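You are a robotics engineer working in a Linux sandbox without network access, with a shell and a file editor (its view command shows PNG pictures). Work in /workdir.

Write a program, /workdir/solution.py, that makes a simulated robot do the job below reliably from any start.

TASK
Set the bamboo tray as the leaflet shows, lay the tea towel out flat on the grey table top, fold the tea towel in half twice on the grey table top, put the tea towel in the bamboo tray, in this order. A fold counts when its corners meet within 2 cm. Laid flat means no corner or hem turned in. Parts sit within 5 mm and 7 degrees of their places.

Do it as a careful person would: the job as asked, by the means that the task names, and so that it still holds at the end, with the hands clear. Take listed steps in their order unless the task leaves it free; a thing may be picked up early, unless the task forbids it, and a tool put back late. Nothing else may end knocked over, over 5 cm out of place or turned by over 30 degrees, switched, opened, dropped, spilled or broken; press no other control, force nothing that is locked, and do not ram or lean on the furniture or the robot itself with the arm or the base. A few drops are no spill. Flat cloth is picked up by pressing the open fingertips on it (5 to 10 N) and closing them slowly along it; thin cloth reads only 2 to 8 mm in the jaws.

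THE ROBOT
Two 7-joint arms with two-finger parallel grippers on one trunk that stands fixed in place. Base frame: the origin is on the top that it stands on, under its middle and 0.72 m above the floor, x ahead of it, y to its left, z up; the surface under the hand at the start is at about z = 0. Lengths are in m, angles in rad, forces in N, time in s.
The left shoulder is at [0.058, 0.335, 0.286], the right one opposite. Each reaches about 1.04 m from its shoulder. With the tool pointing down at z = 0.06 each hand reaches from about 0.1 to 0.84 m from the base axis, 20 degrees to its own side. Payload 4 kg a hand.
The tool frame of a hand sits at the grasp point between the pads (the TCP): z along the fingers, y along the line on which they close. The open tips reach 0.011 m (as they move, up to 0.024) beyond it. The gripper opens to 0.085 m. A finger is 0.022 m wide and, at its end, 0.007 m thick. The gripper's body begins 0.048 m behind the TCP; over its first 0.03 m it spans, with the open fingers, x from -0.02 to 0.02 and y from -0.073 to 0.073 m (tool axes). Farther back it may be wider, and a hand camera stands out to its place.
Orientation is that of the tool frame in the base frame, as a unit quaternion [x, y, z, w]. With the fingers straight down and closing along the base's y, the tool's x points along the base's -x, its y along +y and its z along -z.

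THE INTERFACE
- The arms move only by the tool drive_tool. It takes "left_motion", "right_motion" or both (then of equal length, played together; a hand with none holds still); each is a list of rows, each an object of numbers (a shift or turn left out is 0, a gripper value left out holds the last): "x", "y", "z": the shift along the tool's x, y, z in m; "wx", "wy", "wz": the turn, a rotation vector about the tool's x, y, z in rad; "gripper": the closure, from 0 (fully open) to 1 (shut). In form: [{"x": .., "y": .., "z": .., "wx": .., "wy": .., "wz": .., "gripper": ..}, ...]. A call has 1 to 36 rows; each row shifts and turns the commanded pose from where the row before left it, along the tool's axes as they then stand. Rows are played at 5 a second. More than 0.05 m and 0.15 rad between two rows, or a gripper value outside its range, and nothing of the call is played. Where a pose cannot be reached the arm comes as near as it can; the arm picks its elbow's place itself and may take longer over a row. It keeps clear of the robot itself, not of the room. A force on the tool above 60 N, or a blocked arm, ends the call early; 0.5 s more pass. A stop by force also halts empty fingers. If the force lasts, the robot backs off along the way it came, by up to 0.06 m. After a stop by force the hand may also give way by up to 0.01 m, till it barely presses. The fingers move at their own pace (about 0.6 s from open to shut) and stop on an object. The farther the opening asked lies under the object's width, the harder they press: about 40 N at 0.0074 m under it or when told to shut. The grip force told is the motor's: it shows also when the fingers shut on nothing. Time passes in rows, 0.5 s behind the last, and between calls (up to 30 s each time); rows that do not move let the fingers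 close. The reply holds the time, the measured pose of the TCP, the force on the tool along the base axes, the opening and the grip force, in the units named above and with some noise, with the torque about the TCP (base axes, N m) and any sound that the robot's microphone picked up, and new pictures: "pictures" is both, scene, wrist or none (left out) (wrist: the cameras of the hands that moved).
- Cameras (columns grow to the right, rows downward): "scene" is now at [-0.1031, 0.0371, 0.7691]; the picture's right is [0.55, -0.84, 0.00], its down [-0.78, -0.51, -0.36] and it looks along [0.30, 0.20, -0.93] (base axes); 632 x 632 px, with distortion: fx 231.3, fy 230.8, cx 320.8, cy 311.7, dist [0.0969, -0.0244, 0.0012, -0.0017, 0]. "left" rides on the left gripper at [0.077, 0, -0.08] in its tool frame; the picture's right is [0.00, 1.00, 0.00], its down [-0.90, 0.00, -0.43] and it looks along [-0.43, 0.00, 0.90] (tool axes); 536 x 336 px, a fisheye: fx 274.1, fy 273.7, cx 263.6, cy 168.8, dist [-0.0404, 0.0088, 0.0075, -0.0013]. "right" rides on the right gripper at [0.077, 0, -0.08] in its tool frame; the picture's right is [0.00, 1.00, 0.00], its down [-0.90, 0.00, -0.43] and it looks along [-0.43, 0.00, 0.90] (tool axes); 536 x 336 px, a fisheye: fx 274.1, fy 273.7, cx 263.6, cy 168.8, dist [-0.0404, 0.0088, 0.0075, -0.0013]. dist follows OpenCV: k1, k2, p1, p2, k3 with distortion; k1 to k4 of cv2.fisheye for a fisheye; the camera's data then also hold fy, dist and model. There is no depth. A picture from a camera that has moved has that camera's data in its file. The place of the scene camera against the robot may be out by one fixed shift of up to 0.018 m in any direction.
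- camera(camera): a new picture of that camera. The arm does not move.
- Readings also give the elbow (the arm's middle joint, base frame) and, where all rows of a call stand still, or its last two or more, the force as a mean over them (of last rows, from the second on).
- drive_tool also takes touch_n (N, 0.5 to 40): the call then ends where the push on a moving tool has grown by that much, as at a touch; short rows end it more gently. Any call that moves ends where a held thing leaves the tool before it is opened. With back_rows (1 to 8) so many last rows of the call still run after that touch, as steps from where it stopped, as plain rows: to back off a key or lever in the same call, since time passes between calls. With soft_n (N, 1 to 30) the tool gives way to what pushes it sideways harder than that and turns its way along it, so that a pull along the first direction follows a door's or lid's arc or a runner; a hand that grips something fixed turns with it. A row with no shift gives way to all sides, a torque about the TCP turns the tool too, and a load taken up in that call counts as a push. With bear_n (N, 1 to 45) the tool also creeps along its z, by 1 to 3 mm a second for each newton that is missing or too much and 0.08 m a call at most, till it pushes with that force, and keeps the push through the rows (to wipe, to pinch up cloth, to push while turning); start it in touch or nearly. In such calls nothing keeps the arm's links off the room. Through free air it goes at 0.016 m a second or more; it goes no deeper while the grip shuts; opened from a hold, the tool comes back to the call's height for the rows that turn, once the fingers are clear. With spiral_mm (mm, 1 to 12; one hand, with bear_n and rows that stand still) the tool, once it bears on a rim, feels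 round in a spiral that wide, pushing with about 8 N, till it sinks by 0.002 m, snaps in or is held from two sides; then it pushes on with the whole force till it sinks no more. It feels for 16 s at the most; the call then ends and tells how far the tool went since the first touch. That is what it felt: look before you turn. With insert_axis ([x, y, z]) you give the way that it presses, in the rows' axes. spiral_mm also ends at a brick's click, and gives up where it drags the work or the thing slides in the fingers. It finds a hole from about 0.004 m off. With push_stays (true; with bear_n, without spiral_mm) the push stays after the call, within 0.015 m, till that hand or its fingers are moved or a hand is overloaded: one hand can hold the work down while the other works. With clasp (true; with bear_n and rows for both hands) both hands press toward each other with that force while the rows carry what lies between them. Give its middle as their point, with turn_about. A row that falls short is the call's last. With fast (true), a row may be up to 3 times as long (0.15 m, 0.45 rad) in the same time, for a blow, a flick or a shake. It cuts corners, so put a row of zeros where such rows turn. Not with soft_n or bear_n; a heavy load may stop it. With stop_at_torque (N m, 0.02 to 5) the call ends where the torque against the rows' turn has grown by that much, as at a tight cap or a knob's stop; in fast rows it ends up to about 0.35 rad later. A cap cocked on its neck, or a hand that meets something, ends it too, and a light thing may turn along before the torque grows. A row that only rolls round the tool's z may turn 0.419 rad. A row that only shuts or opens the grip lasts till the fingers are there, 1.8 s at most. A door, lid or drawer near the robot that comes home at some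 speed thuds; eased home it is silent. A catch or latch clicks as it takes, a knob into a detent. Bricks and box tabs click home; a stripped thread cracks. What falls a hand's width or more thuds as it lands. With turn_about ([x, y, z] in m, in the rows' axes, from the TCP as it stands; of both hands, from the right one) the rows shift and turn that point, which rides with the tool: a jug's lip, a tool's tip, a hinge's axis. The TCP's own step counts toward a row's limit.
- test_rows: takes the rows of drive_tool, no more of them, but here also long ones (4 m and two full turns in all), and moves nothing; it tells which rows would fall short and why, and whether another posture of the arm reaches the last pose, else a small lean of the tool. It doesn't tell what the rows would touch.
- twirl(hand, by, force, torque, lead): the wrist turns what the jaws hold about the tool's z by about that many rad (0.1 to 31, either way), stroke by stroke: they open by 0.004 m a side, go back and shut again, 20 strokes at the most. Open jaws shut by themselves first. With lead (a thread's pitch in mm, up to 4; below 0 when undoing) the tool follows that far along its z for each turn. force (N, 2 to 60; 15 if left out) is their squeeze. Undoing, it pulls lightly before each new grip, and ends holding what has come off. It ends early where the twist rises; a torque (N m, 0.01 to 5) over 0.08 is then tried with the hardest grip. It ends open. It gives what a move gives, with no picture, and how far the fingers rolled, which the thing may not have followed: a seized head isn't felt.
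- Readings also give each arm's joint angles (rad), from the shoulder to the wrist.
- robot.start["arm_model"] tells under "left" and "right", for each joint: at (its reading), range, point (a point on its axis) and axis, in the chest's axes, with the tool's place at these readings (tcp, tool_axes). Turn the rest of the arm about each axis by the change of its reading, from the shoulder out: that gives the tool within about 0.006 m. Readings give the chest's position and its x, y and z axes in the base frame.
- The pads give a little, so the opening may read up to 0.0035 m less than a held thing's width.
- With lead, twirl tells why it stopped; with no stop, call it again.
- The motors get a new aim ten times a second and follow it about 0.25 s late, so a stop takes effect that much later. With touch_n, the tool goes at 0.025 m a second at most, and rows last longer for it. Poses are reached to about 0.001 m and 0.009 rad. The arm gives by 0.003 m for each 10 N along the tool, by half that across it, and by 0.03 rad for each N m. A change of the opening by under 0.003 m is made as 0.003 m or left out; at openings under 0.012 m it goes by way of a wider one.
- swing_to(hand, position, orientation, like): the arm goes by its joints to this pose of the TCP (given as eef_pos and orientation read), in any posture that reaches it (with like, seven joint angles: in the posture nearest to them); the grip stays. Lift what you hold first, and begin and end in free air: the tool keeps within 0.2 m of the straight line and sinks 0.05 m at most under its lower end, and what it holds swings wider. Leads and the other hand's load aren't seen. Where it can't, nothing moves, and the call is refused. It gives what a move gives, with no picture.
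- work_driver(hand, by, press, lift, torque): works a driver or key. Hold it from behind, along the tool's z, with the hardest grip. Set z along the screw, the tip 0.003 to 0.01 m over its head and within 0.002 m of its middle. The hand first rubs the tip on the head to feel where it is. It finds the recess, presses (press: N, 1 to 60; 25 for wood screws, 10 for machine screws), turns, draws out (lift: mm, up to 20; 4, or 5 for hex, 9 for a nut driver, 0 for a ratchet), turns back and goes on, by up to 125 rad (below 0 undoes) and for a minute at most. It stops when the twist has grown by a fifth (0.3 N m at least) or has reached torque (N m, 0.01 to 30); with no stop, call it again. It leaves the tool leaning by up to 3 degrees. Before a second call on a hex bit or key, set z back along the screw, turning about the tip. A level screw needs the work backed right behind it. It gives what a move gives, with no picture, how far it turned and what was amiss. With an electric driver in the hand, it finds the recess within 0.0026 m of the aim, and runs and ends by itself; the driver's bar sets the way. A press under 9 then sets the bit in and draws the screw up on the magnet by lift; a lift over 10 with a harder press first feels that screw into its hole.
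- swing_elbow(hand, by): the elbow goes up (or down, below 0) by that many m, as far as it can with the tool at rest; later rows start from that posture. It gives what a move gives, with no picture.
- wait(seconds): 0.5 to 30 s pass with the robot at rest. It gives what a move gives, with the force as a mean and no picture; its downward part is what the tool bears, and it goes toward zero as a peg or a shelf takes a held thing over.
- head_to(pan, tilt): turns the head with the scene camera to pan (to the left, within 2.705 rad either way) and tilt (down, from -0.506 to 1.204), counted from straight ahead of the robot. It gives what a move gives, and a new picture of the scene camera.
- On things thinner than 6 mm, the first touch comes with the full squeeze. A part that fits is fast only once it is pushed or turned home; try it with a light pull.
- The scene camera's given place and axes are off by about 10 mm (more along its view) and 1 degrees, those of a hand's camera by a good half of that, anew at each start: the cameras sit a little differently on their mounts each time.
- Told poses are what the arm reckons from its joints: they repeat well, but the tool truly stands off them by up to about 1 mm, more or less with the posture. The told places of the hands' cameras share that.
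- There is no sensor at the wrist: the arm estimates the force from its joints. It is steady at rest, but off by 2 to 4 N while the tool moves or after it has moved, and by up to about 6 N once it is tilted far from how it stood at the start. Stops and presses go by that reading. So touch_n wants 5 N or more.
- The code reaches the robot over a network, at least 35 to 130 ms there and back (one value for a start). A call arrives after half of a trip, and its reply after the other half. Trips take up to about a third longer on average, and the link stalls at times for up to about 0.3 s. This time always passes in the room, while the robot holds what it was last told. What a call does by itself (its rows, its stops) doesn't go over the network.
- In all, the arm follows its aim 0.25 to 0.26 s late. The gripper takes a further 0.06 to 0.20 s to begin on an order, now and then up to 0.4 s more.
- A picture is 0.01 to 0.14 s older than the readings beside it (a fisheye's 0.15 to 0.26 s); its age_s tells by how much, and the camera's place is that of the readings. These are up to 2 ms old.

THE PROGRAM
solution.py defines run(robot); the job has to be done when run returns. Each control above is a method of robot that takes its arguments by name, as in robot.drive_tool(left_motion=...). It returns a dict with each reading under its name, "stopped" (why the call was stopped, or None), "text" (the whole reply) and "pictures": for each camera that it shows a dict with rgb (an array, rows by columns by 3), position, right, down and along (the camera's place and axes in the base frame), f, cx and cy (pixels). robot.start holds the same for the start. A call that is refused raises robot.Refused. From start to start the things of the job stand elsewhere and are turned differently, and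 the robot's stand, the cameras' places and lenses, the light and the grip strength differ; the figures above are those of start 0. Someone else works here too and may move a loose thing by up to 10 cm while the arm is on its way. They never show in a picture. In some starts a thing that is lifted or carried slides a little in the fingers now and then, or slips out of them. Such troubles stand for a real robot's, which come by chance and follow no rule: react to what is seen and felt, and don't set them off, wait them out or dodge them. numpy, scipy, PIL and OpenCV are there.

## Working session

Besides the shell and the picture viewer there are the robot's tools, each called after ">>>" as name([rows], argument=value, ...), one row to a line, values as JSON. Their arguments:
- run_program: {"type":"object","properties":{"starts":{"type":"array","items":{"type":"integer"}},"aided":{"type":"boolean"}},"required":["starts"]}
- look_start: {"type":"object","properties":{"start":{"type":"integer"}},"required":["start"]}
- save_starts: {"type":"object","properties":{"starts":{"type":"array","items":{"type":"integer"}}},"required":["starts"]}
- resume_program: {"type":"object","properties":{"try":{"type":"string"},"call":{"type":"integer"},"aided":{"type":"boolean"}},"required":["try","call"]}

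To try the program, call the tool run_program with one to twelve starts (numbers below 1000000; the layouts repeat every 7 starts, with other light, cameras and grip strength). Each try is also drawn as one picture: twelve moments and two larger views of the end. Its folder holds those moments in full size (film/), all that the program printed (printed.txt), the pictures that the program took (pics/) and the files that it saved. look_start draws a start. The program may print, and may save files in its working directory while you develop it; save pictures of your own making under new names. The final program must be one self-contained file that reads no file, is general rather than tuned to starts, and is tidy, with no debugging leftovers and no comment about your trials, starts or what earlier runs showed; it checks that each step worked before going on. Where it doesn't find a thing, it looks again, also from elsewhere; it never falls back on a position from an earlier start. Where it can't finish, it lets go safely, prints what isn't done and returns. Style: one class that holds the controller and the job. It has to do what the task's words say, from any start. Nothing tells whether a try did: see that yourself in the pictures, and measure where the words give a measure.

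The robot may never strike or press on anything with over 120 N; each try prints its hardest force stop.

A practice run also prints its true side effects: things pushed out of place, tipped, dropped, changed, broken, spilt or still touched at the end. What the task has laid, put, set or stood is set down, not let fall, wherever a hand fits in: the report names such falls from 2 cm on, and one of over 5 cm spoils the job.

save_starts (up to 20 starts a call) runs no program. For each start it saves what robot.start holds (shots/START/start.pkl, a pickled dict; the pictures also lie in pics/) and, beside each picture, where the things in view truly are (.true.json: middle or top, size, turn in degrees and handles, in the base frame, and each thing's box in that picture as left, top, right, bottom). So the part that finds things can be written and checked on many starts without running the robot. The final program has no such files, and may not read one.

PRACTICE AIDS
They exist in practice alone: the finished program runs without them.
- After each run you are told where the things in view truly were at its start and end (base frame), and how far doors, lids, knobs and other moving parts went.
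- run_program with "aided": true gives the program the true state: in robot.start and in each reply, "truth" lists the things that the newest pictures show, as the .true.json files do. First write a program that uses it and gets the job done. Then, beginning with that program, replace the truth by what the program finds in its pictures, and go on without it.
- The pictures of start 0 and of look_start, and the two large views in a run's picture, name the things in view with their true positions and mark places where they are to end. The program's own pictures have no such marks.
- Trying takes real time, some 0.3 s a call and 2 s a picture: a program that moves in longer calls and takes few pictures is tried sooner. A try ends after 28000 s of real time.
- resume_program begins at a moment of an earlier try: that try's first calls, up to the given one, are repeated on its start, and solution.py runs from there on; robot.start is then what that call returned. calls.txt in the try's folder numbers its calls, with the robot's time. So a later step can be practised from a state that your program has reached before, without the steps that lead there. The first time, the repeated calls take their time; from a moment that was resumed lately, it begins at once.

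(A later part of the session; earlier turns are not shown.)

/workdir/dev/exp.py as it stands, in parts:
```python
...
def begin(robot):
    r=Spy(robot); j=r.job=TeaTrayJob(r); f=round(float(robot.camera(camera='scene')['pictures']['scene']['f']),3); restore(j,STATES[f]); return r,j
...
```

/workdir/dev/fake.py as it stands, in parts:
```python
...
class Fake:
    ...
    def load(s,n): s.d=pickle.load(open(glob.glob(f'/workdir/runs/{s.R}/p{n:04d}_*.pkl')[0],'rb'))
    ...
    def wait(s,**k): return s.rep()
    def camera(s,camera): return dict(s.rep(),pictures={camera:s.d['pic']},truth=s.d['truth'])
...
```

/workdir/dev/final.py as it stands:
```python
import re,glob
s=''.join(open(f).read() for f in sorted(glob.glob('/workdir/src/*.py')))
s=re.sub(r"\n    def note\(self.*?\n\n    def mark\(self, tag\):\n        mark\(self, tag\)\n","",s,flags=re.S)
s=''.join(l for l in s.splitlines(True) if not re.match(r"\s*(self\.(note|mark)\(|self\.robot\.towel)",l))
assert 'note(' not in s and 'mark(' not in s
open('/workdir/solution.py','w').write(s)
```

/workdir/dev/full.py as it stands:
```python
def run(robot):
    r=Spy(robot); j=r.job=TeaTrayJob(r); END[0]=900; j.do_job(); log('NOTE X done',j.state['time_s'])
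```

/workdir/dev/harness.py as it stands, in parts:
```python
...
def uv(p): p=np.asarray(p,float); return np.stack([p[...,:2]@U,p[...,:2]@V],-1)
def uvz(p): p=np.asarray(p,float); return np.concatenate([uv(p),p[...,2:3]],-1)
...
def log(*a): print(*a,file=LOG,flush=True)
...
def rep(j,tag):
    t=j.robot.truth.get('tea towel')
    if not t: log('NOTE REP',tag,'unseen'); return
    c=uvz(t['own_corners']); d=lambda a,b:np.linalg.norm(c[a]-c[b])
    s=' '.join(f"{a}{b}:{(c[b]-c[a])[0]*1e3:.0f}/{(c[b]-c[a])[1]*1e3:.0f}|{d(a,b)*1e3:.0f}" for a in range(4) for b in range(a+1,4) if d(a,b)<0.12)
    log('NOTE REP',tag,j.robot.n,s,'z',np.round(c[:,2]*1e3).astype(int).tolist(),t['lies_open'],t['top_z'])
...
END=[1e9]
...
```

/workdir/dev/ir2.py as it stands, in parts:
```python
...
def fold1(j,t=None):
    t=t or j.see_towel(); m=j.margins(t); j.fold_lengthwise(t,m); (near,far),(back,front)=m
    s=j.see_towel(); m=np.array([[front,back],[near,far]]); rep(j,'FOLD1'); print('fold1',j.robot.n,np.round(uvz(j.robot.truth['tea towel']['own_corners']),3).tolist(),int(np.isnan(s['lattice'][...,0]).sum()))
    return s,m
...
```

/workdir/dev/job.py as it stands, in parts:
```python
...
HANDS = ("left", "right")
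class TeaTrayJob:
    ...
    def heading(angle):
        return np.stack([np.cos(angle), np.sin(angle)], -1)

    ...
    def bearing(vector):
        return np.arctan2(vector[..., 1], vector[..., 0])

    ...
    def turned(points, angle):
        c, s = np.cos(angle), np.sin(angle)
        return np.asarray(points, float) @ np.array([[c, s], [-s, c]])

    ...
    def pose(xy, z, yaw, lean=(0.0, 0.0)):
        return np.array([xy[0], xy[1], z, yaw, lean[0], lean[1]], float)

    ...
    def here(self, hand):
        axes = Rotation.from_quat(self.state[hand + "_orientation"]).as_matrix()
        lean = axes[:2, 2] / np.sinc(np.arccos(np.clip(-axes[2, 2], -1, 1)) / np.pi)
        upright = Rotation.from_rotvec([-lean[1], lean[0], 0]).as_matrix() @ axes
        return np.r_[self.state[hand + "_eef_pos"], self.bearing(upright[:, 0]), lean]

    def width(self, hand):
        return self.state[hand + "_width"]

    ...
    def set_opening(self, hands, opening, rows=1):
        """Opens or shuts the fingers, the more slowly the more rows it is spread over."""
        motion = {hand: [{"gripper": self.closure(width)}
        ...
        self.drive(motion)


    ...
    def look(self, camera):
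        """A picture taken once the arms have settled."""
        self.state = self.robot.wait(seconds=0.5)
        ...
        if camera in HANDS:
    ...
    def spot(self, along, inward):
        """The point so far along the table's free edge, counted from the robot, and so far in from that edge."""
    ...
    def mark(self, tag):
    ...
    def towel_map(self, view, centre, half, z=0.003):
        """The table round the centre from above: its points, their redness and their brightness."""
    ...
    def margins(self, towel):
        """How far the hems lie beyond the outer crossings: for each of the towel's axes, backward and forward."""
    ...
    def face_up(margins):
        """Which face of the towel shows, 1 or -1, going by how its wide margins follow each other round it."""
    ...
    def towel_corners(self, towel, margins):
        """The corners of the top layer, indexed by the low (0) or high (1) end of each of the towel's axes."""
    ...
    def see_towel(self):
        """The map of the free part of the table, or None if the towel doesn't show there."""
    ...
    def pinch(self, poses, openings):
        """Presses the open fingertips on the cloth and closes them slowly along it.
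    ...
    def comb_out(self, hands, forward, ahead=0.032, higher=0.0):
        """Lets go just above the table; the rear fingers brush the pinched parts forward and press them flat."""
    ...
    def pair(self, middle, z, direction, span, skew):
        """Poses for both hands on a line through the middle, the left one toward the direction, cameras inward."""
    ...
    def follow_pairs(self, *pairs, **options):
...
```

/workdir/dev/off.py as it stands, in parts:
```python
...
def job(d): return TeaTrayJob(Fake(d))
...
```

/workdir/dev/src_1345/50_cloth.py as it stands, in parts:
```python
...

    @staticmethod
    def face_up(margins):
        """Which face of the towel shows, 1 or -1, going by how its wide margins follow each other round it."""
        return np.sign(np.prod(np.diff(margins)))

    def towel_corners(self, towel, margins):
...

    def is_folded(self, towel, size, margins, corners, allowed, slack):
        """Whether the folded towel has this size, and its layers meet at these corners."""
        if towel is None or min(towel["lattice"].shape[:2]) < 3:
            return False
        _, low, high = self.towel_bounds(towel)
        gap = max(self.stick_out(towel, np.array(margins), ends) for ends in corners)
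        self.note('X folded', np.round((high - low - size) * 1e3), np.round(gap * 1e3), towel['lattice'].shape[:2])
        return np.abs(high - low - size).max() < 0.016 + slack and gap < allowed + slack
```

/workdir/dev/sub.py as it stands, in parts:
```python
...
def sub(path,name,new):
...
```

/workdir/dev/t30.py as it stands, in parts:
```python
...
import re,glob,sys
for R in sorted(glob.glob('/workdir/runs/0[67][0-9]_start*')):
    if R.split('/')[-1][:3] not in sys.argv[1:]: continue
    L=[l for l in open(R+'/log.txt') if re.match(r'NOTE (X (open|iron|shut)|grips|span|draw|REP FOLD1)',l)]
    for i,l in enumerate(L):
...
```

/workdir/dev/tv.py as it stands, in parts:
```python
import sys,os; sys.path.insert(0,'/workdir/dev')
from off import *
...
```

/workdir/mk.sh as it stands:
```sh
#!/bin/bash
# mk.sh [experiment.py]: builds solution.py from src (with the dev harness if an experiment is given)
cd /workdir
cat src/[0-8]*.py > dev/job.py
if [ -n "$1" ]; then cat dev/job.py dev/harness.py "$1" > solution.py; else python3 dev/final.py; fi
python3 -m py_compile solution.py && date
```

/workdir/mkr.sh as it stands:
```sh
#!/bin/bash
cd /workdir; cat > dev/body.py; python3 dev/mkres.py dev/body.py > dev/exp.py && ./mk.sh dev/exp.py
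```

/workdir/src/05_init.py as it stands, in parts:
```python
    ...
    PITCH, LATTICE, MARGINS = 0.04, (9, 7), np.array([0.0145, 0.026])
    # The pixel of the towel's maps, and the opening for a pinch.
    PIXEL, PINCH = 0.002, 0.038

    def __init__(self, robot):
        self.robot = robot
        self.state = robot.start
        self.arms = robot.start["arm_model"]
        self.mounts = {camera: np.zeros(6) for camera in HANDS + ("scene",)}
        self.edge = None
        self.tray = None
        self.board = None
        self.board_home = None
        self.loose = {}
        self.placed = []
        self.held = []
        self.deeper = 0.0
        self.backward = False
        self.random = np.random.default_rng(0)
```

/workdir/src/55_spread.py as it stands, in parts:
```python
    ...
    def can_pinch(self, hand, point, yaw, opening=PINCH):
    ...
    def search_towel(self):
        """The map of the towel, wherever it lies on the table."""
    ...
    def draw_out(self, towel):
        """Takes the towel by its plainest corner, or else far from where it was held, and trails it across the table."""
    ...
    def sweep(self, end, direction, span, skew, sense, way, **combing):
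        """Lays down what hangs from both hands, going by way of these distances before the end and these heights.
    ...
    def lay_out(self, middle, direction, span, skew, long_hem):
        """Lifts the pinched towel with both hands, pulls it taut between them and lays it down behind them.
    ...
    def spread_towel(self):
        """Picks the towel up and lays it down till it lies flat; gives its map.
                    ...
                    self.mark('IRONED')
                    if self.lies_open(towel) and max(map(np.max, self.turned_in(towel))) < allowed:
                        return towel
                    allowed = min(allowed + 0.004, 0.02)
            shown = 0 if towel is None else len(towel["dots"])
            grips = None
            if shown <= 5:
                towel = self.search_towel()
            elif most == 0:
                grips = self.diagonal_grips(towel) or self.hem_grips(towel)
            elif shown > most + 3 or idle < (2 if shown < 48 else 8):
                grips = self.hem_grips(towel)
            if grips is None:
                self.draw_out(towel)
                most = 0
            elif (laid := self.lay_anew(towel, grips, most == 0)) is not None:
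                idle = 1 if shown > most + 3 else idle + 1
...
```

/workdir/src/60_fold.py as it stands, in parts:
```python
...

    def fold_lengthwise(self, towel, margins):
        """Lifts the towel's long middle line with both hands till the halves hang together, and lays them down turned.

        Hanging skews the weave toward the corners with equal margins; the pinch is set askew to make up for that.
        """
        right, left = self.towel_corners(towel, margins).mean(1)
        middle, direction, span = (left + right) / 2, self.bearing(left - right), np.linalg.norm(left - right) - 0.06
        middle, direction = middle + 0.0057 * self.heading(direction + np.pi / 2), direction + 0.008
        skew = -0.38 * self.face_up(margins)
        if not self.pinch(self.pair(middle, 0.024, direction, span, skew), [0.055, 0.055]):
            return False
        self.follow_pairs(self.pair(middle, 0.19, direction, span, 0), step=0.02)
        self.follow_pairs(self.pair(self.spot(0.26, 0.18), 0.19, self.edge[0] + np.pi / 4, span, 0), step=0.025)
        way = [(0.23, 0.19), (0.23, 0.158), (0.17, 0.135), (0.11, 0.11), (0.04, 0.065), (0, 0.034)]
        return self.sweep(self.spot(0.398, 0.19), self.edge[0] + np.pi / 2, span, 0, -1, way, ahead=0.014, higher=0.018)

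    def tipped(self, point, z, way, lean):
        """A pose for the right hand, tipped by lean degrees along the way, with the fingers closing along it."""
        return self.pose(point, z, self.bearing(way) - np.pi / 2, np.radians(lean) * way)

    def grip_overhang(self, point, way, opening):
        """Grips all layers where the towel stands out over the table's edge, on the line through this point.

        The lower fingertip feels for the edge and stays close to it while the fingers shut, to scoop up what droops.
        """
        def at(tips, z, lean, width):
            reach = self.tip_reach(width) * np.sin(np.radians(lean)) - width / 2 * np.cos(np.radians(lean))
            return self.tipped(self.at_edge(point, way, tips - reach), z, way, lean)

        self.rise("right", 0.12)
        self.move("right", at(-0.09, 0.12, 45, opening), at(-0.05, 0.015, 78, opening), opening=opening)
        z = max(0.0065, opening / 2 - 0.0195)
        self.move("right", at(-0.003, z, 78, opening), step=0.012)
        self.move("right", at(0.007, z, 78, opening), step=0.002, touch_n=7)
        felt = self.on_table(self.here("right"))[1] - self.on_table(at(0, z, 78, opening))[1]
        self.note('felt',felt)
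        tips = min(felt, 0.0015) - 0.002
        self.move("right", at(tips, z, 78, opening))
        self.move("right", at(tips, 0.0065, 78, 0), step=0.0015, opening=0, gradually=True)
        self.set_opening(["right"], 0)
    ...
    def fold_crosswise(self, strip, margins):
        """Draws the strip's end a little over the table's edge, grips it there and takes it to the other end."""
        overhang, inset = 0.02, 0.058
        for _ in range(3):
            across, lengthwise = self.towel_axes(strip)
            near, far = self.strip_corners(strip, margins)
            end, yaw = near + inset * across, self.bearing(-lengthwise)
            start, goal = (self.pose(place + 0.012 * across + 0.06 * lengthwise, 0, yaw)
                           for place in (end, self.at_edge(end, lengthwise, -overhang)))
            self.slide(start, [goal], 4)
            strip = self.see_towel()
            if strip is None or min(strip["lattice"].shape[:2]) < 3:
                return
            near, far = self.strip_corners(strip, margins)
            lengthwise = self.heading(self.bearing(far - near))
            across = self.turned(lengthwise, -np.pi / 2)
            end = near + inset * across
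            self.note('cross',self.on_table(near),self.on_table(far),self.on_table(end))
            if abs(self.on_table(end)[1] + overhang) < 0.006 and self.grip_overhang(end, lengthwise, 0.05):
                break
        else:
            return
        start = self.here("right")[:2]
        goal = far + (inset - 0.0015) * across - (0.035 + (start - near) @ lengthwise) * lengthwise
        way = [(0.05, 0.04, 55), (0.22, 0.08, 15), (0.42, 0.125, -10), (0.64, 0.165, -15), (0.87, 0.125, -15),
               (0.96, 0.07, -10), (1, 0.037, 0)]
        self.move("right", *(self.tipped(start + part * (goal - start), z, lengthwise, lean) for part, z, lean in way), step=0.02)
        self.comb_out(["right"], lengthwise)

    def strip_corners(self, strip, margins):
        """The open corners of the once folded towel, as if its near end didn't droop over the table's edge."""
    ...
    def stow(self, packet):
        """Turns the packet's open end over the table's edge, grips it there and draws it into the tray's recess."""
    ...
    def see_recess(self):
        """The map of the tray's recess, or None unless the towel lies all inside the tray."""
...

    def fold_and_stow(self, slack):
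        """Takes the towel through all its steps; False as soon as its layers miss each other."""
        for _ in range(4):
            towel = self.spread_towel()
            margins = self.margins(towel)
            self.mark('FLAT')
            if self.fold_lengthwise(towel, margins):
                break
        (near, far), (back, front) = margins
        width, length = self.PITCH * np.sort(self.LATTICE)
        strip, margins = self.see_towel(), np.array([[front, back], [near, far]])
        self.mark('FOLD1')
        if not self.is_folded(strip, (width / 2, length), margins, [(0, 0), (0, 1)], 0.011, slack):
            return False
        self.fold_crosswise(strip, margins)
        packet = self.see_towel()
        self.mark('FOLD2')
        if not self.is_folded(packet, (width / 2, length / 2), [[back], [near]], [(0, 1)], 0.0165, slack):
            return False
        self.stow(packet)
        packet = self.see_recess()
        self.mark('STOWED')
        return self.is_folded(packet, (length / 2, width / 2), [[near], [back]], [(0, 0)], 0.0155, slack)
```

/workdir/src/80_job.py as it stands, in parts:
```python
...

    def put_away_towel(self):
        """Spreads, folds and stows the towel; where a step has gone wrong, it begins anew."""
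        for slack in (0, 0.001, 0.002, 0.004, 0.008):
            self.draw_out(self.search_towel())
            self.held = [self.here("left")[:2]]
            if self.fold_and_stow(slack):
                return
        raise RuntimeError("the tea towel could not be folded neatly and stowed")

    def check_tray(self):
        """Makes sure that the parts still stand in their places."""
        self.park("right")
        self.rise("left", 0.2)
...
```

View /workdir/v/a.png

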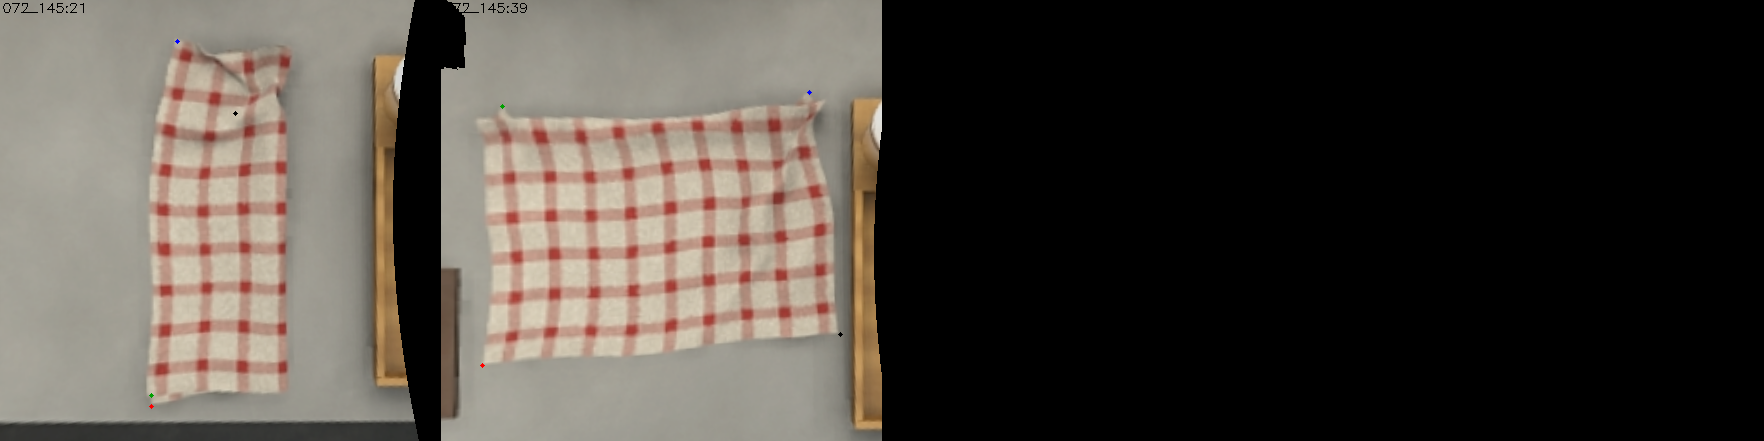

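```bash
cd /workdir && cat >> dev/ir2.py <<'E'
def st(j,tag,cams=('left',)):
    for c in cams: j.robot.camera(camera=c)
    c=uvz(j.robot.truth['tea towel']['own_corners']); a,b=j.here('left'),j.here('right'); d=uv(a[:2]-b[:2]); d/=np.linalg.norm(d); n=np.array([-d[1],d[0]])
    rel=lambda k,h:np.round(np.r_[(c[k,:2]-uv(h[:2]))@d,(c[k,:2]-uv(h[:2]))@n,c[k,2]]*1e3).astype(int).tolist()
    print(tag,j.robot.n,'L2',rel(2,a),'L3',rel(3,a),'R1',rel(1,b),'R0',rel(0,b),j.width('left'),j.width('right'))
E
(cat dev/ir2.py; cat <<'E'
def run(robot):
    r,j=begin(robot); self=j
    towel=j.towel_map(j.look('right'),j.spot(0.31,0.2),0.34); margins=j.margins(towel); print(margins,j.face_up(margins))
    right, left = self.towel_corners(towel, margins).mean(1)
    middle, direction, span = (left + right) / 2, self.bearing(left - right), np.linalg.norm(left - right) - 0.06
    middle, direction = middle + 0.0057 * self.heading(direction + np.pi / 2), direction + 0.008
    skew = -0.38 * self.face_up(margins)
    self.pinch(self.pair(middle, 0.024, direction, span, skew), [0.055, 0.055]); st(j,'pinched',HANDS)
    self.follow_pairs(self.pair(middle, 0.1, direction, span, skew/2), step=0.02); st(j,'half',HANDS)
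    self.follow_pairs(self.pair(middle, 0.19, direction, span, 0), step=0.02); st(j,'up',HANDS)
    self.follow_pairs(self.pair(self.spot(0.26, 0.18), 0.19, self.edge[0] + np.pi / 4, span, 0), step=0.025)
    d=self.edge[0]+np.pi/2; f=self.heading(self.edge[0])
    for back,z in [(0.23, 0.19), (0.17, 0.135), (0.11, 0.11), (0, 0.034)]:
        self.follow_pairs(self.pair(self.spot(0.398,0.19)-back*f,z,d,span,0),step=0.025); st(j,'w%.2f'%back)
E
) | ./mkr.sh
```

```text
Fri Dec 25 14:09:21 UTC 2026
```

>>> resume_program(try="070_start145", call=264, aided=true)

```text
start 145: the program ran to its end; ended at 494 s after 25 calls; force stops 0; side effects: tea towel is still touched; picture: runs/073_start145/film.png
truly, at the start (base frame, m): brewing cup middle [0.388, 0.118, 0.037], turned 35.0 degrees; steel infuser middle [0.258, 0.025, 0.032], turned 35.0 degrees; china lid middle [0.379, 0.01, 0.021], turned 35.0 degrees; tasting bowl middle [0.306, -0.042, 0.027], turned 35.0 degrees; sample jar middle [0.446, 0.054, 0.032], turned 35.0 degrees; sand timer middle [0.32, 0.075, 0.042], turned 35.0 degrees; tea towel middle [0.588, 0.655, 0.017], its own corners [[0.648, 0.542, 0.001], [0.746, 0.611, 0.001], [0.558, 0.821, 0.001], [0.446, 0.727, 0.001]], 43% lying open; grey table top top [0.235, 0.289, 0.0], turned -135.0 degrees; bamboo tray top [0.589, 0.309, 0.006], turned 45.0 degrees; short parts board middle [0.346, 0.039, 0.003], turned 35.0 degrees; tasting leaflet middle [0.223, 0.575, 0.133], turned 53.0 degrees; bamboo tray middle [0.56, 0.338, 0.012], turned 45.0 degrees
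truly, at the end (base frame, m): brewing cup middle [0.413, 0.354, 0.037], turned 63.0 degrees; steel infuser middle [0.412, 0.353, 0.052], turned 84.0 degrees; china lid middle [0.412, 0.353, 0.086], turned 64.0 degrees; tasting bowl middle [0.468, 0.41, 0.027], turned 64.0 degrees; sample jar middle [0.517, 0.458, 0.032], turned 64.0 degrees; sand timer middle [0.554, 0.495, 0.042], turned 64.0 degrees; tea towel middle [0.362, 0.13, 0.004], its own corners [[0.451, -0.041, 0.001], [0.461, -0.042, 0.011], [0.195, 0.201, 0.016], [0.213, 0.209, 0.001]], 48% lying open; grey table top top [0.235, 0.289, 0.0], turned -135.0 degrees; bamboo tray top [0.589, 0.309, 0.006], turned 45.0 degrees; bamboo tray middle [0.56, 0.338, 0.012], turned 45.0 degrees; tasting leaflet middle [0.223, 0.575, 0.133], turned 53.0 degrees; short parts board middle [0.163, -0.17, 0.003], turned 44.0 degrees
[[0.026 0.014]
 [0.026 0.014]] 1.0
pinched 9 L2 [28, 96, 12] L3 [24, -119, 1] R1 [-36, 104, 9] R0 [-32, -115, 1] 0.0022 0.0029
half 12 L2 [26, 75, 10] L3 [28, -83, 1] R1 [-36, 69, 3] R0 [-27, -84, 1] 0.0022 0.0029
up 15 L2 [27, 20, 51] L3 [30, -8, 44] R1 [-34, 27, 67] R0 [-30, -7, 43] 0.0022 0.0029
w0.23 18 L2 [28, 18, 50] L3 [33, -11, 45] R1 [-33, 25, 65] R0 [-28, -17, 43] 0.0022 0.0029
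w0.17 20 L2 [28, 37, 2] L3 [31, -4, 1] R1 [-35, 31, 12] R0 [-28, -4, 1] 0.0022 0.0029
w0.11 22 L2 [25, 75, 2] L3 [24, 35, 1] R1 [-35, 62, 3] R0 [-26, 35, 1] 0.0022 0.0029
w0.00 24 L2 [26, 118, 16] L3 [18, 100, 1] R1 [-36, 103, 12] R0 [-29, 110, 1] 0.0022 0.0032
```

```bash
cd /workdir && python3 - <<'E'
import pickle,glob,cv2,numpy as np
fs=sorted(glob.glob('runs/073_start145/p*_left.pkl')+glob.glob('runs/073_start145/p*_right.pkl'))[1:]
ims=[]
for f in fs:
    im=pickle.load(open(f,'rb'))['pic']['rgb'][:,:,::-1].copy(); cv2.putText(im,f[-14:],(5,15),0,0.5,(0,255,0),1); ims.append(im)
while len(ims)%4: ims.append(0*ims[0])
cv2.imwrite('v/a.png',np.vstack([np.hstack(ims[i:i+4]) for i in range(0,len(ims),4)]))
E
```

```text
(no output)
```

View /workdir/v/a.png

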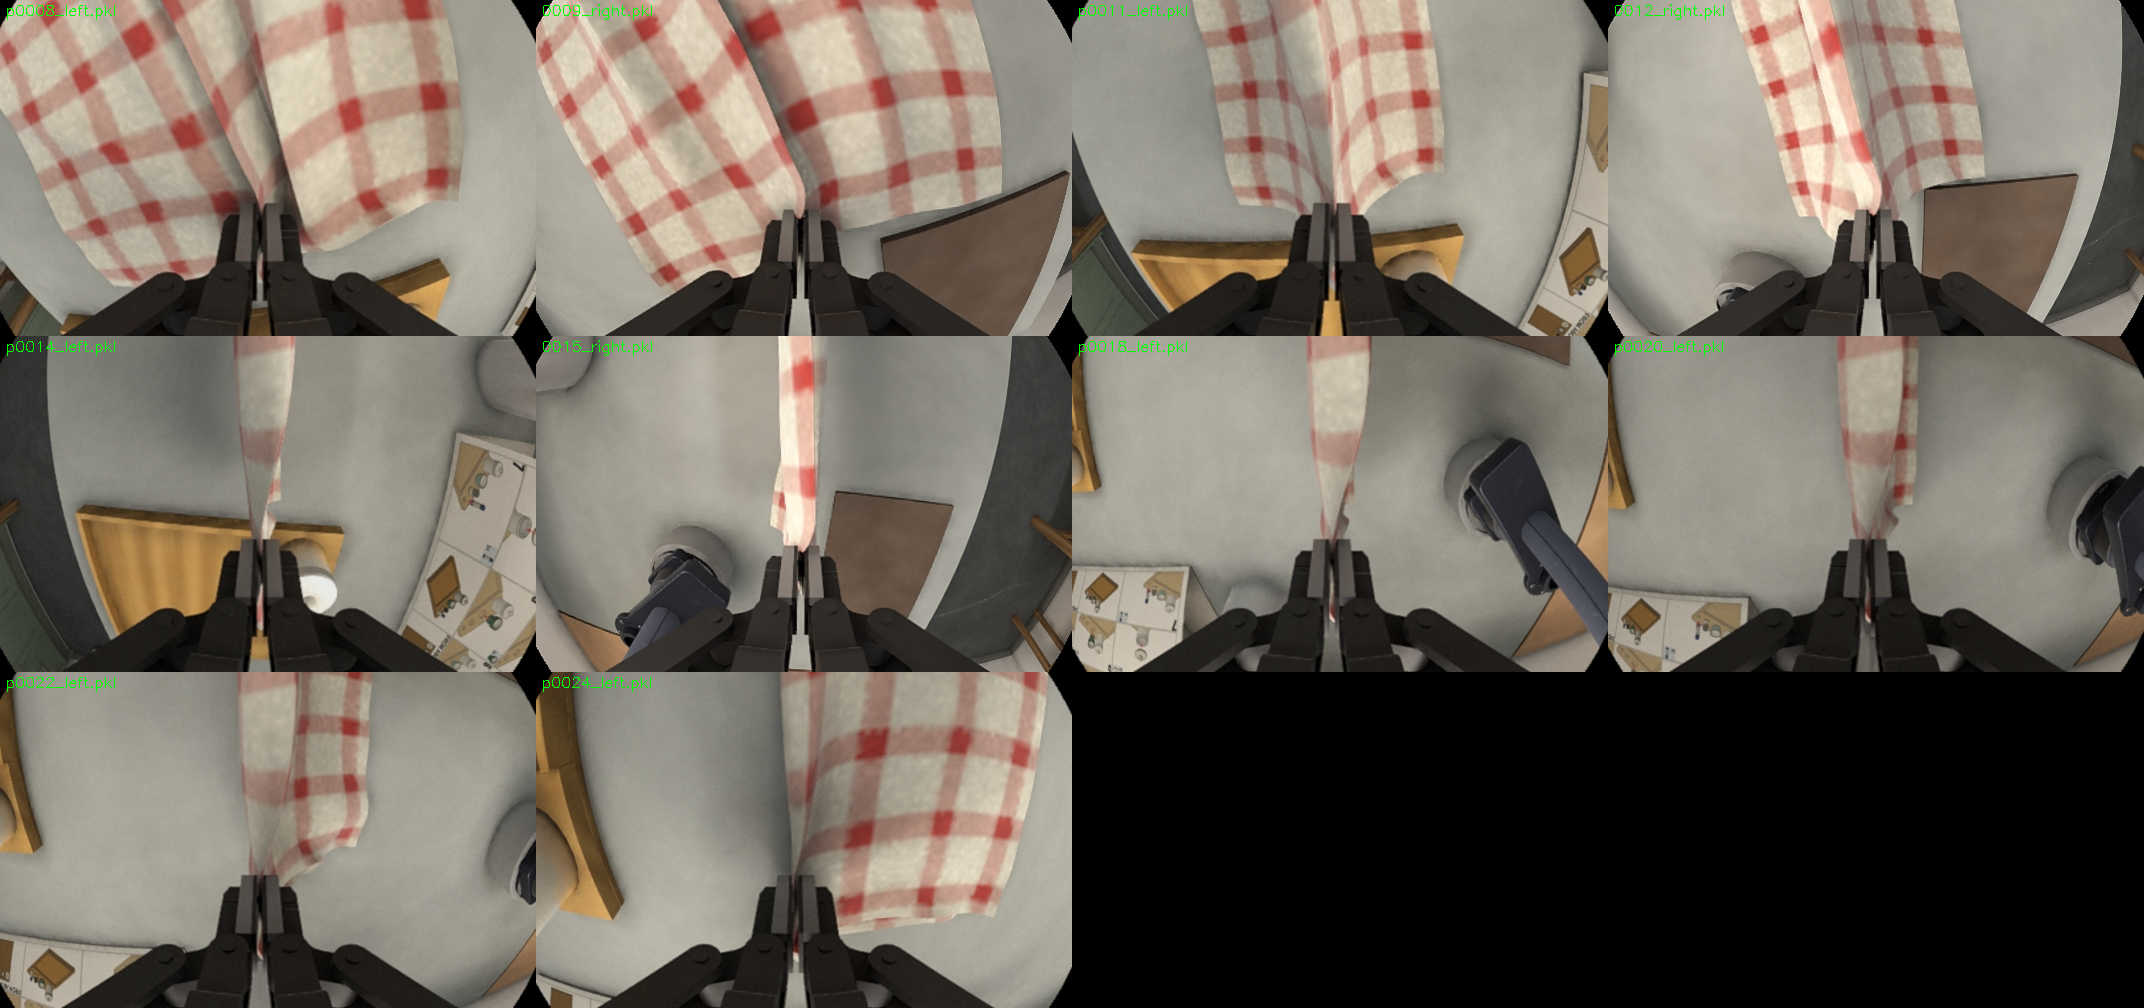

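```bash
cd /workdir && cat >> dev/ir2.py <<'E'
def hang(j):
    self=j
    towel=j.towel_map(j.look('right'),j.spot(0.31,0.2),0.34); margins=j.margins(towel)
    right, left = self.towel_corners(towel, margins).mean(1)
    middle, direction, span = (left + right) / 2, self.bearing(left - right), np.linalg.norm(left - right) - 0.06
    middle, direction = middle + 0.0057 * self.heading(direction + np.pi / 2), direction + 0.008
    skew = -0.38 * self.face_up(margins)
    self.pinch(self.pair(middle, 0.024, direction, span, skew), [0.055, 0.055])
    self.follow_pairs(self.pair(middle, 0.19, direction, span, 0), step=0.02)
    return span
def way(j,span,w,**k):
    d=j.edge[0]+np.pi/2; f=j.heading(j.edge[0])
    j.follow_pairs(*(j.pair(j.spot(0.398,0.19)-back*f,z,d,span,0) for back,z in w),**k)
E
(cat dev/ir2.py; cat <<'E'
def run(robot):
    r,j=begin(robot); span=hang(j); tail=[(0.11, 0.11), (0.04, 0.065), (0, 0.034)]
    for v in [0,2,3,1,0,2,3,1,0,2,3,0]:
        j.follow_pairs(j.pair(j.spot(0.26, 0.18), 0.19, j.edge[0] + np.pi / 4, span, 0), step=0.025)
        if v==0: way(j,span,[(0.23, 0.19), (0.23, 0.158), (0.17, 0.135)]+tail,step=0.025)
        if v==1: way(j,span,[(0.23, 0.19), (0.23, 0.158)],step=0.025); j.state=r.wait(seconds=1.0); way(j,span,[(0.17, 0.135)]+tail,step=0.025)
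        if v==2: way(j,span,[(0.23, 0.19), (0.23, 0.153)],step=0.025); j.state=r.wait(seconds=1.0); way(j,span,[(0.19, 0.132),(0.15,0.122)]+tail,step=0.046)
        if v==3: way(j,span,[(0.23, 0.19), (0.25, 0.153)],step=0.025); j.state=r.wait(seconds=1.0); way(j,span,[(0.19, 0.138)],step=0.008); way(j,span,tail,step=0.025)
        st(j,'V%d'%v)
        way(j,span,[(0.06,0.12),(0.1,0.19)],step=0.04)
E
) | ./mkr.sh
```

```text
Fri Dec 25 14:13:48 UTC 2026
```

>>> resume_program(try="070_start145", call=264, aided=true)

```text
start 145: the program ran to its end; ended at 622 s after 76 calls; force stops 0; side effects: tea towel is still touched; picture: runs/074_start145/film.png
truly, at the start (base frame, m): brewing cup middle [0.388, 0.118, 0.037], turned 35.0 degrees; steel infuser middle [0.258, 0.025, 0.032], turned 35.0 degrees; china lid middle [0.379, 0.01, 0.021], turned 35.0 degrees; tasting bowl middle [0.306, -0.042, 0.027], turned 35.0 degrees; sample jar middle [0.446, 0.054, 0.032], turned 35.0 degrees; sand timer middle [0.32, 0.075, 0.042], turned 35.0 degrees; tea towel middle [0.588, 0.655, 0.017], its own corners [[0.648, 0.542, 0.001], [0.746, 0.611, 0.001], [0.558, 0.821, 0.001], [0.446, 0.727, 0.001]], 43% lying open; grey table top top [0.235, 0.289, 0.0], turned -135.0 degrees; bamboo tray top [0.589, 0.309, 0.006], turned 45.0 degrees; short parts board middle [0.346, 0.039, 0.003], turned 35.0 degrees; tasting leaflet middle [0.223, 0.575, 0.133], turned 53.0 degrees; bamboo tray middle [0.56, 0.338, 0.012], turned 45.0 degrees
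truly, at the end (base frame, m): brewing cup middle [0.413, 0.354, 0.037], turned 63.0 degrees; steel infuser middle [0.412, 0.353, 0.052], turned 84.0 degrees; china lid middle [0.412, 0.353, 0.086], turned 64.0 degrees; tasting bowl middle [0.468, 0.41, 0.027], turned 64.0 degrees; sample jar middle [0.517, 0.458, 0.032], turned 64.0 degrees; sand timer middle [0.554, 0.495, 0.042], turned 64.0 degrees; tea towel middle [0.327, 0.094, 0.108], its own corners [[0.472, -0.021, 0.044], [0.45, -0.046, 0.055], [0.186, 0.196, 0.054], [0.215, 0.227, 0.047]], 13% lying open; grey table top top [0.235, 0.289, 0.0], turned -135.0 degrees; bamboo tray top [0.589, 0.309, 0.006], turned 45.0 degrees; short parts board middle [0.163, -0.17, 0.003], turned 44.0 degrees; tasting leaflet middle [0.223, 0.575, 0.133], turned 53.0 degrees; bamboo tray middle [0.56, 0.338, 0.012], turned 45.0 degrees
V0 11 L2 [28, 118, 14] L3 [33, 113, 1] R1 [-37, 104, 11] R0 [-32, 109, 1] 0.0022 0.0032
V2 17 L2 [27, 119, 14] L3 [32, 114, 1] R1 [-36, 103, 10] R0 [-31, 110, 1] 0.0022 0.0032
V3 24 L2 [28, 115, 15] L3 [32, 114, 1] R1 [-36, 103, 10] R0 [-31, 110, 1] 0.0022 0.0032
V1 30 L2 [26, 118, 14] L3 [31, 113, 1] R1 [-36, 104, 10] R0 [-31, 110, 1] 0.0022 0.0032
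V0 34 L2 [28, 117, 14] L3 [32, 114, 1] R1 [-36, 105, 10] R0 [-32, 111, 1] 0.0022 0.0032
V2 40 L2 [28, 119, 14] L3 [32, 114, 1] R1 [-37, 105, 10] R0 [-32, 111, 1] 0.0022 0.0032
V3 47 L2 [29, 117, 14] L3 [32, 114, 1] R1 [-36, 105, 10] R0 [-33, 111, 1] 0.0022 0.0032
V1 53 L2 [28, 118, 14] L3 [31, 113, 1] R1 [-36, 106, 10] R0 [-31, 112, 1] 0.0022 0.0032
V0 57 L2 [27, 117, 14] L3 [30, 113, 1] R1 [-35, 103, 11] R0 [-32, 109, 1] 0.0022 0.0029
V2 63 L2 [28, 118, 14] L3 [29, 113, 1] R1 [-34, 106, 10] R0 [-32, 110, 1] 0.0022 0.0029
V3 70 L2 [30, 115, 14] L3 [31, 115, 1] R1 [-34, 105, 10] R0 [-34, 110, 1] 0.0022 0.0029
V0 74 L2 [31, 114, 14] L3 [30, 113, 1] R1 [-34, 106, 11] R0 [-34, 110, 1] 0.0022 0.0029
```

```bash
cd /workdir && (cat dev/ir2.py; cat <<'E'
def run(robot):
    r,j=begin(robot); j.see_towel(); span=hang(j); tail=[(0.11, 0.11), (0.04, 0.065), (0, 0.034)]
    j.follow_pairs(j.pair(j.spot(0.26, 0.18), 0.19, j.edge[0] + np.pi / 4, span, 0), step=0.025)
    way(j,span,[(0.23, 0.19), (0.23, 0.158), (0.17, 0.135)]+tail,step=0.025); st(j,'first')
    c=uvz(r.truth['tea towel']['own_corners'])
    if max(np.linalg.norm(c[2]-c[3]),np.linalg.norm(c[0]-c[1]))>0.022:
        way(j,span,[(0.06,0.12),(0.1,0.19),(0.23, 0.19)],step=0.025); st(j,'hung')
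        way(j,span,[(0.23, 0.158), (0.17, 0.135)]+tail,step=0.025); st(j,'second')
    j.set_opening(HANDS, 0.03, rows=3); st(j,'opened')
    j.comb_out(HANDS,j.heading(j.edge[0]),ahead=0.014,higher=0.018); st(j,'combed')
    j.see_towel(); rep(j,'FOLD1'); print(np.round(uvz(r.truth['tea towel']['own_corners']),3).tolist())
E
) | ./mkr.sh
```

```text
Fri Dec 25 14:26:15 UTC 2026
```

>>> resume_program(try="070_start145", call=264, aided=true)

```text
start 145: the program ran to its end; ended at 518 s after 28 calls; force stops 0; side effects: none; picture: runs/075_start145/film.png
truly, at the start (base frame, m): brewing cup middle [0.388, 0.118, 0.037], turned 35.0 degrees; steel infuser middle [0.258, 0.025, 0.032], turned 35.0 degrees; china lid middle [0.379, 0.01, 0.021], turned 35.0 degrees; tasting bowl middle [0.306, -0.042, 0.027], turned 35.0 degrees; sample jar middle [0.446, 0.054, 0.032], turned 35.0 degrees; sand timer middle [0.32, 0.075, 0.042], turned 35.0 degrees; tea towel middle [0.588, 0.655, 0.017], its own corners [[0.648, 0.542, 0.001], [0.746, 0.611, 0.001], [0.558, 0.821, 0.001], [0.446, 0.727, 0.001]], 43% lying open; grey table top top [0.235, 0.289, 0.0], turned -135.0 degrees; bamboo tray top [0.589, 0.309, 0.006], turned 45.0 degrees; short parts board middle [0.346, 0.039, 0.003], turned 35.0 degrees; tasting leaflet middle [0.223, 0.575, 0.133], turned 53.0 degrees; bamboo tray middle [0.56, 0.338, 0.012], turned 45.0 degrees
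truly, at the end (base frame, m): brewing cup middle [0.413, 0.354, 0.037], turned 63.0 degrees; steel infuser middle [0.412, 0.353, 0.052], turned 84.0 degrees; china lid middle [0.412, 0.353, 0.086], turned 64.0 degrees; tasting bowl middle [0.468, 0.41, 0.027], turned 64.0 degrees; sample jar middle [0.517, 0.458, 0.032], turned 64.0 degrees; sand timer middle [0.554, 0.495, 0.042], turned 64.0 degrees; tea towel middle [0.355, 0.131, 0.003], its own corners [[0.439, -0.044, 0.001], [0.442, -0.043, 0.011], [0.19, 0.21, 0.016], [0.192, 0.212, 0.001]], 52% lying open; grey table top top [0.235, 0.289, 0.0], turned -135.0 degrees; bamboo tray top [0.589, 0.309, 0.006], turned 45.0 degrees; bamboo tray middle [0.56, 0.338, 0.012], turned 45.0 degrees; tasting leaflet middle [0.223, 0.575, 0.133], turned 53.0 degrees
first 15 L2 [34, 115, 15] L3 [34, 112, 1] R1 [-28, 118, 11] R0 [-25, 119, 1] 0.0022 0.0025
opened 17 L2 [36, 115, 16] L3 [36, 112, 1] R1 [-25, 116, 11] R0 [-23, 118, 1] 0.0299 0.0302
combed 22 L2 [34, 129, 16] L3 [34, 126, 1] R1 [-25, 129, 11] R0 [-23, 132, 1] 0.0299 0.0302
[[0.279, -0.342, 0.001], [0.282, -0.343, 0.011], [0.283, 0.014, 0.016], [0.286, 0.014, 0.001]]
```

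```bash
cd /workdir && ./mk.sh dev/full.py >/dev/null; cat > dev/t31.py <<'E'
import sys,re; sys.path.insert(0,'/workdir/dev')
from tv import *
for R in sorted(glob.glob('/workdir/runs/0[67][0-9]_start*')):
    if R.split('/')[-1][:3] not in sys.argv[1:]: continue
    for l in open(R+'/log.txt'):
        m=re.match(r'NOTE REP FOLD1 (\d+) (.*?) z',l)
        if not m: continue
        j=job(R); j.note=lambda *a:None; v=load(j,glob.glob(R+f'/p{int(m[1]):04d}_*.pkl')[0]); t=j.towel_map(v,j.spot(0.31,0.2),0.34); L=t['lattice']
        d=np.concatenate([np.linalg.norm(np.diff(L[:3],axis=a),axis=-1).ravel() for a in (0,1)])
        A=np.argwhere(np.isfinite(L[:3,:,0])); X=np.c_[np.ones(len(A)),A,A[:,1]**2,A[:,0]*A[:,1]]; Yv=L[:3][tuple(A.T)]; res=np.linalg.norm(X@np.linalg.lstsq(X,Yv,rcond=None)[0]-Yv,axis=1)
        print(R[-12:].replace('start',''),[int(x) for x in re.findall(r'\|(\d+)',m[2])],L.shape[:2],np.argwhere(np.isnan(L[...,0])).tolist(),'d %.0f-%.0f'%(np.nanmin(d)*1e3,np.nanmax(d)*1e3),'res %.1f'%(res.max()*1e3))
E
python3 dev/t31.py 062 066 070 071 072 075
```

```text
062_110 [8, 11] (4, 9) [] d 38-41 res 3.7
062_111 [13, 7] (4, 9) [] d 38-41 res 3.4
062_112 [8, 10] (4, 9) [] d 38-41 res 3.5
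062_113 [11, 11] (4, 9) [] d 38-41 res 4.0
062_114 [9, 18] (4, 9) [] d 38-42 res 3.5
062_115 [14, 14] (4, 9) [] d 37-41 res 3.9
062_116 [7, 11] (4, 9) [] d 38-41 res 3.7
062_117 [6, 17] (3, 9) [] d 37-41 res 3.3
062_118 [26, 13] (4, 9) [[3, 0]] d 37-42 res 3.7
062_119 [9, 9] (4, 9) [] d 38-41 res 3.8
062_120 [9, 9] (3, 9) [] d 37-41 res 3.3
062_121 [13, 19] (3, 9) [] d 29-41 res 5.3
066_122 [11, 26] (4, 9) [] d 38-42 res 3.9
066_123 [11, 10] (4, 9) [] d 38-41 res 3.5
066_124 [25, 5] (4, 9) [] d 38-41 res 3.6
066_125 [15, 9] (4, 9) [] d 37-42 res 3.5
066_126 [10, 4] (4, 9) [] d 38-41 res 3.8
066_127 [12, 10] (4, 9) [] d 38-41 res 3.5
066_128 [8, 9] (3, 9) [] d 36-41 res 3.6
066_129 [11, 9] (4, 9) [] d 35-41 res 4.1
066_131 [11, 12] (4, 9) [] d 38-41 res 3.7
066_132 [9, 12] (4, 9) [] d 38-41 res 3.9
066_133 [11, 6] (4, 9) [] d 38-41 res 4.0
070_137 [12, 36] (3, 9) [] d 36-43 res 4.5
070_138 [17, 23] (4, 9) [[1, 8], [2, 8], [3, 7], [3, 8]] d 36-41 res 4.1
070_139 [9, 14] (4, 9) [] d 38-41 res 3.5
070_140 [9, 10] (4, 9) [] d 38-41 res 3.6
070_141 [9, 10] (4, 9) [] d 38-41 res 4.0
070_142 [8, 11] (4, 9) [] d 38-41 res 3.6
070_143 [11, 11] (4, 9) [] d 38-41 res 3.8
070_144 [11, 9] (4, 9) [] d 38-42 res 3.9
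070_145 [13, 69] (4, 9) [[1, 8], [3, 0]] d 35-41 res 5.5
071_145 [33, 21] (4, 9) [[3, 7], [3, 8]] d 34-42 res 3.1
072_145 [13, 93] (4, 9) [[1, 8], [2, 7], [2, 8], [3, 7], [3, 8]] d 37-41 res 3.6
075_145 [10, 15] (4, 9) [] d 37-41 res 4.0
```

```bash
cd /workdir && cat > /tmp/e.py <<'E'
import sys; sys.path.insert(0,'/workdir/dev')
from sub import *
F='/workdir/src/60_fold.py'; S='/workdir/src/55_spread.py'
sub(F,'fold_lengthwise','''
    def fold_lengthwise(self, towel, margins):
        """Lifts the towel's long middle line with both hands till the halves hang together, and lays them down turned.

        Hanging skews the weave toward the corners with equal margins; the pinch is set askew to make up for that.
        The hems flare apart as they hang, so they are first brushed backward along the table.
        """
        right, left = self.towel_corners(towel, margins).mean(1)
        middle, direction = (left + right) / 2, self.bearing(left - right)
        span, across = np.linalg.norm(left - right) - 0.06, self.edge[0] + np.pi / 2
        middle, direction = middle + 0.0057 * self.heading(direction + np.pi / 2), direction + 0.008
        if not self.pinch(self.pair(middle, 0.024, direction, span, -0.38 * self.face_up(margins)), [self.WIDE] * 2):
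            return False

        def at(*way):
            return (self.pair(self.spot(0.398 - back, 0.19), z, across, span, 0) for back, z in way)

        self.follow_pairs(self.pair(middle, 0.19, direction, span, 0), step=0.02)
        self.follow_pairs(self.pair(self.spot(0.26, 0.18), 0.19, across - np.pi / 4, span, 0),
                          *at((0.23, 0.19), (0.23, 0.157)), step=0.025)
        self.state = self.robot.wait(seconds=1.0)
        self.follow_pairs(*at((0.19, 0.134), (0.11, 0.11), (0.07, 0.095)), step=0.047)
        self.mark('SUB brush1')
        self.follow_pairs(*at((0.11, 0.19), (0.23, 0.19), (0.23, 0.157)), step=0.025)
        self.state = self.robot.wait(seconds=1.0)
        way = [(0.17, 0.135), (0.11, 0.11), (0.04, 0.065), (0, 0.034)]
        return self.sweep(self.spot(0.398, 0.19), across, span, 0, -1, way, ahead=0.014, higher=0.018)

    def unfold(self, strip, margins):
        """Lifts the top layer of the once folded towel by its corners, and lays the towel out again."""
        near, far = self.strip_corners(strip, margins)
        direction, span = self.bearing(far - near), np.linalg.norm(far - near) - 0.05
        middle = (near + far) / 2 - 0.03 * self.heading(direction + np.pi / 2)
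        poses = self.pair(middle, 0.024, direction, span, 0)
        if all(self.can_pinch(hand, pose[:2], pose[3], self.WIDE) for hand, pose in poses.items()) \\
                and self.pinch(poses, [self.WIDE] * 2):
            self.backward = False
            self.lay_out(middle, direction, span, 0, long_hem=True)
''')
sub(F,'fold_and_stow','''
    def make_strip(self):
        """Spreads the towel and folds it once, till that is neat; gives its map and its top layer's margins."""
        size = self.PITCH * np.sort(self.LATTICE) / [2, 1]
        for _ in range(6):
            towel = self.spread_towel()
            (near, far), (back, front) = margins = self.margins(towel)
            self.mark('FLAT')
            if not self.fold_lengthwise(towel, margins):
                continue
            strip, margins = self.see_towel(), np.array([[front, back], [near, far]])
            self.mark('FOLD1')
            if not self.shows_lattice(strip):
                continue
            puckered = np.isnan(strip["lattice"][..., 0]).sum() > (self.slack > 0)
            if self.is_folded(strip, size, margins, [(0, 0), (0, 1)], 0.011) and not puckered:
                return strip, margins
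            self.slack += 0.001
            self.unfold(strip, margins)
        raise RuntimeError("the tea towel could not be folded neatly")

    def fold_and_stow(self):
        """Takes the towel through all its steps; False as soon as its layers miss each other."""
        strip, margins = self.make_strip()
        size, (back, near) = self.PITCH * np.sort(self.LATTICE) / 2, (margins[0, 1], margins[1, 0])
        self.fold_crosswise(strip, margins)
        packet = self.see_towel()
        self.mark('FOLD2')
        if not self.is_folded(packet, size, [[back], [near]], [(0, 1)], 0.0165):
            return False
        self.stow(packet)
        packet = self.see_recess()
        self.mark('STOWED')
        return self.is_folded(packet, size[::-1], [[near], [back]], [(0, 0)], 0.0155)
''')
rep(F,'if strip is None or min(strip["lattice"].shape[:2]) < 3:','if not self.shows_lattice(strip):')
C='/workdir/src/50_cloth.py'
rep(C,'def is_folded(self, towel, size, margins, corners, allowed, slack):','''@staticmethod
    def shows_lattice(towel):
        return towel is not None and min(towel["lattice"].shape[:2]) >= 3

    def is_folded(self, towel, size, margins, corners, allowed):''',
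'if towel is None or min(towel["lattice"].shape[:2]) < 3:','if not self.shows_lattice(towel):',
'0.016 + slack and gap < allowed + slack','0.016 + self.slack and gap < allowed + self.slack')
sub('/workdir/src/80_job.py','put_away_towel','''
    def put_away_towel(self):
        """Spreads, folds and stows the towel; where a step has gone wrong, it begins anew by the top layer."""
        for _ in range(4):
            self.draw_out(self.search_towel())
            self.held = [self.here("left")[:2]]
            if self.fold_and_stow():
                return
            self.slack += 0.001
            self.deeper = self.WIDE - self.PINCH
        raise RuntimeError("the tea towel could not be folded neatly and stowed")
''')
rep('/workdir/src/05_init.py','''    # The pixel of the towel's maps, and the opening for a pinch.
    PIXEL, PINCH = 0.002, 0.038''','''    # The pixel of the towel's maps, and the openings for a pinch at a hem and for one amid the cloth.
    PIXEL, PINCH, WIDE = 0.002, 0.038, 0.055''','        self.deeper = 0.0\n','        self.deeper = 0.0\n        self.slack = 0.0\n')
rep(S,'elif most == 0:','elif most == 0 and shown < 45:')
E
python3 /tmp/e.py; (cat dev/ir2.py; cat <<'E'
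def run(robot):
    r,j=begin(robot); END[0]=760
    s,m=fold1(j); j.unfold(s,m); j.make_strip()
E
) | ./mkr.sh
```

```text
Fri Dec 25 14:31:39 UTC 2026
```

>>> resume_program(try="070_start145", call=264, aided=true)

```text
start 145: the program crashed; ended at 788 s after 121 calls; force stops 0; side effects: none; picture: runs/076_start145/film.png
truly, at the start (base frame, m): brewing cup middle [0.388, 0.118, 0.037], turned 35.0 degrees; steel infuser middle [0.258, 0.025, 0.032], turned 35.0 degrees; china lid middle [0.379, 0.01, 0.021], turned 35.0 degrees; tasting bowl middle [0.306, -0.042, 0.027], turned 35.0 degrees; sample jar middle [0.446, 0.054, 0.032], turned 35.0 degrees; sand timer middle [0.32, 0.075, 0.042], turned 35.0 degrees; tea towel middle [0.588, 0.655, 0.017], its own corners [[0.648, 0.542, 0.001], [0.746, 0.611, 0.001], [0.558, 0.821, 0.001], [0.446, 0.727, 0.001]], 43% lying open; grey table top top [0.235, 0.289, 0.0], turned -135.0 degrees; bamboo tray top [0.589, 0.309, 0.006], turned 45.0 degrees; short parts board middle [0.346, 0.039, 0.003], turned 35.0 degrees; tasting leaflet middle [0.223, 0.575, 0.133], turned 53.0 degrees; bamboo tray middle [0.56, 0.338, 0.012], turned 45.0 degrees
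truly, at the end (base frame, m): brewing cup middle [0.413, 0.354, 0.037], turned 63.0 degrees; steel infuser middle [0.412, 0.353, 0.052], turned 84.0 degrees; china lid middle [0.412, 0.353, 0.086], turned 64.0 degrees; tasting bowl middle [0.468, 0.41, 0.027], turned 64.0 degrees; sample jar middle [0.517, 0.458, 0.032], turned 64.0 degrees; sand timer middle [0.554, 0.495, 0.042], turned 64.0 degrees; tea towel middle [0.324, 0.232, 0.016], its own corners [[0.336, 0.225, 0.008], [0.281, 0.185, 0.003], [0.387, 0.191, 0.003], [0.396, 0.11, 0.033]], 25% lying open; grey table top top [0.235, 0.289, 0.0], turned -135.0 degrees; bamboo tray top [0.589, 0.309, 0.006], turned 45.0 degrees; bamboo tray middle [0.56, 0.338, 0.012], turned 45.0 degrees; tasting leaflet middle [0.223, 0.575, 0.133], turned 53.0 degrees
fold1 26 [[0.292, -0.349, 0.001], [0.3, -0.354, 0.012], [0.281, 0.004, 0.015], [0.286, 0.01, 0.001]] 1
Traceback (most recent call last):
  File "solution.py", line 1777, in run
    s,m=fold1(j); j.unfold(s,m); j.make_strip()
                                 ~~~~~~~~~~~~^^
  File "solution.py", line 1476, in make_strip
    towel = self.spread_towel()
  File "solution.py", line 1286, in spread_towel
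    self.mark('SEEN')
    ~~~~~~~~~^^^^^^^^
  File "solution.py", line 766, in mark
    mark(self, tag)
    ~~~~^^^^^^^^^^^
  File "solution.py", line 1721, in mark
    if j.state['time_s']>END[0] and not j.lies_ready(t): raise RuntimeError('time')
                                                         ^^^^^^^^^^^^^^^^^^^^^^^^^^
RuntimeError: time
```

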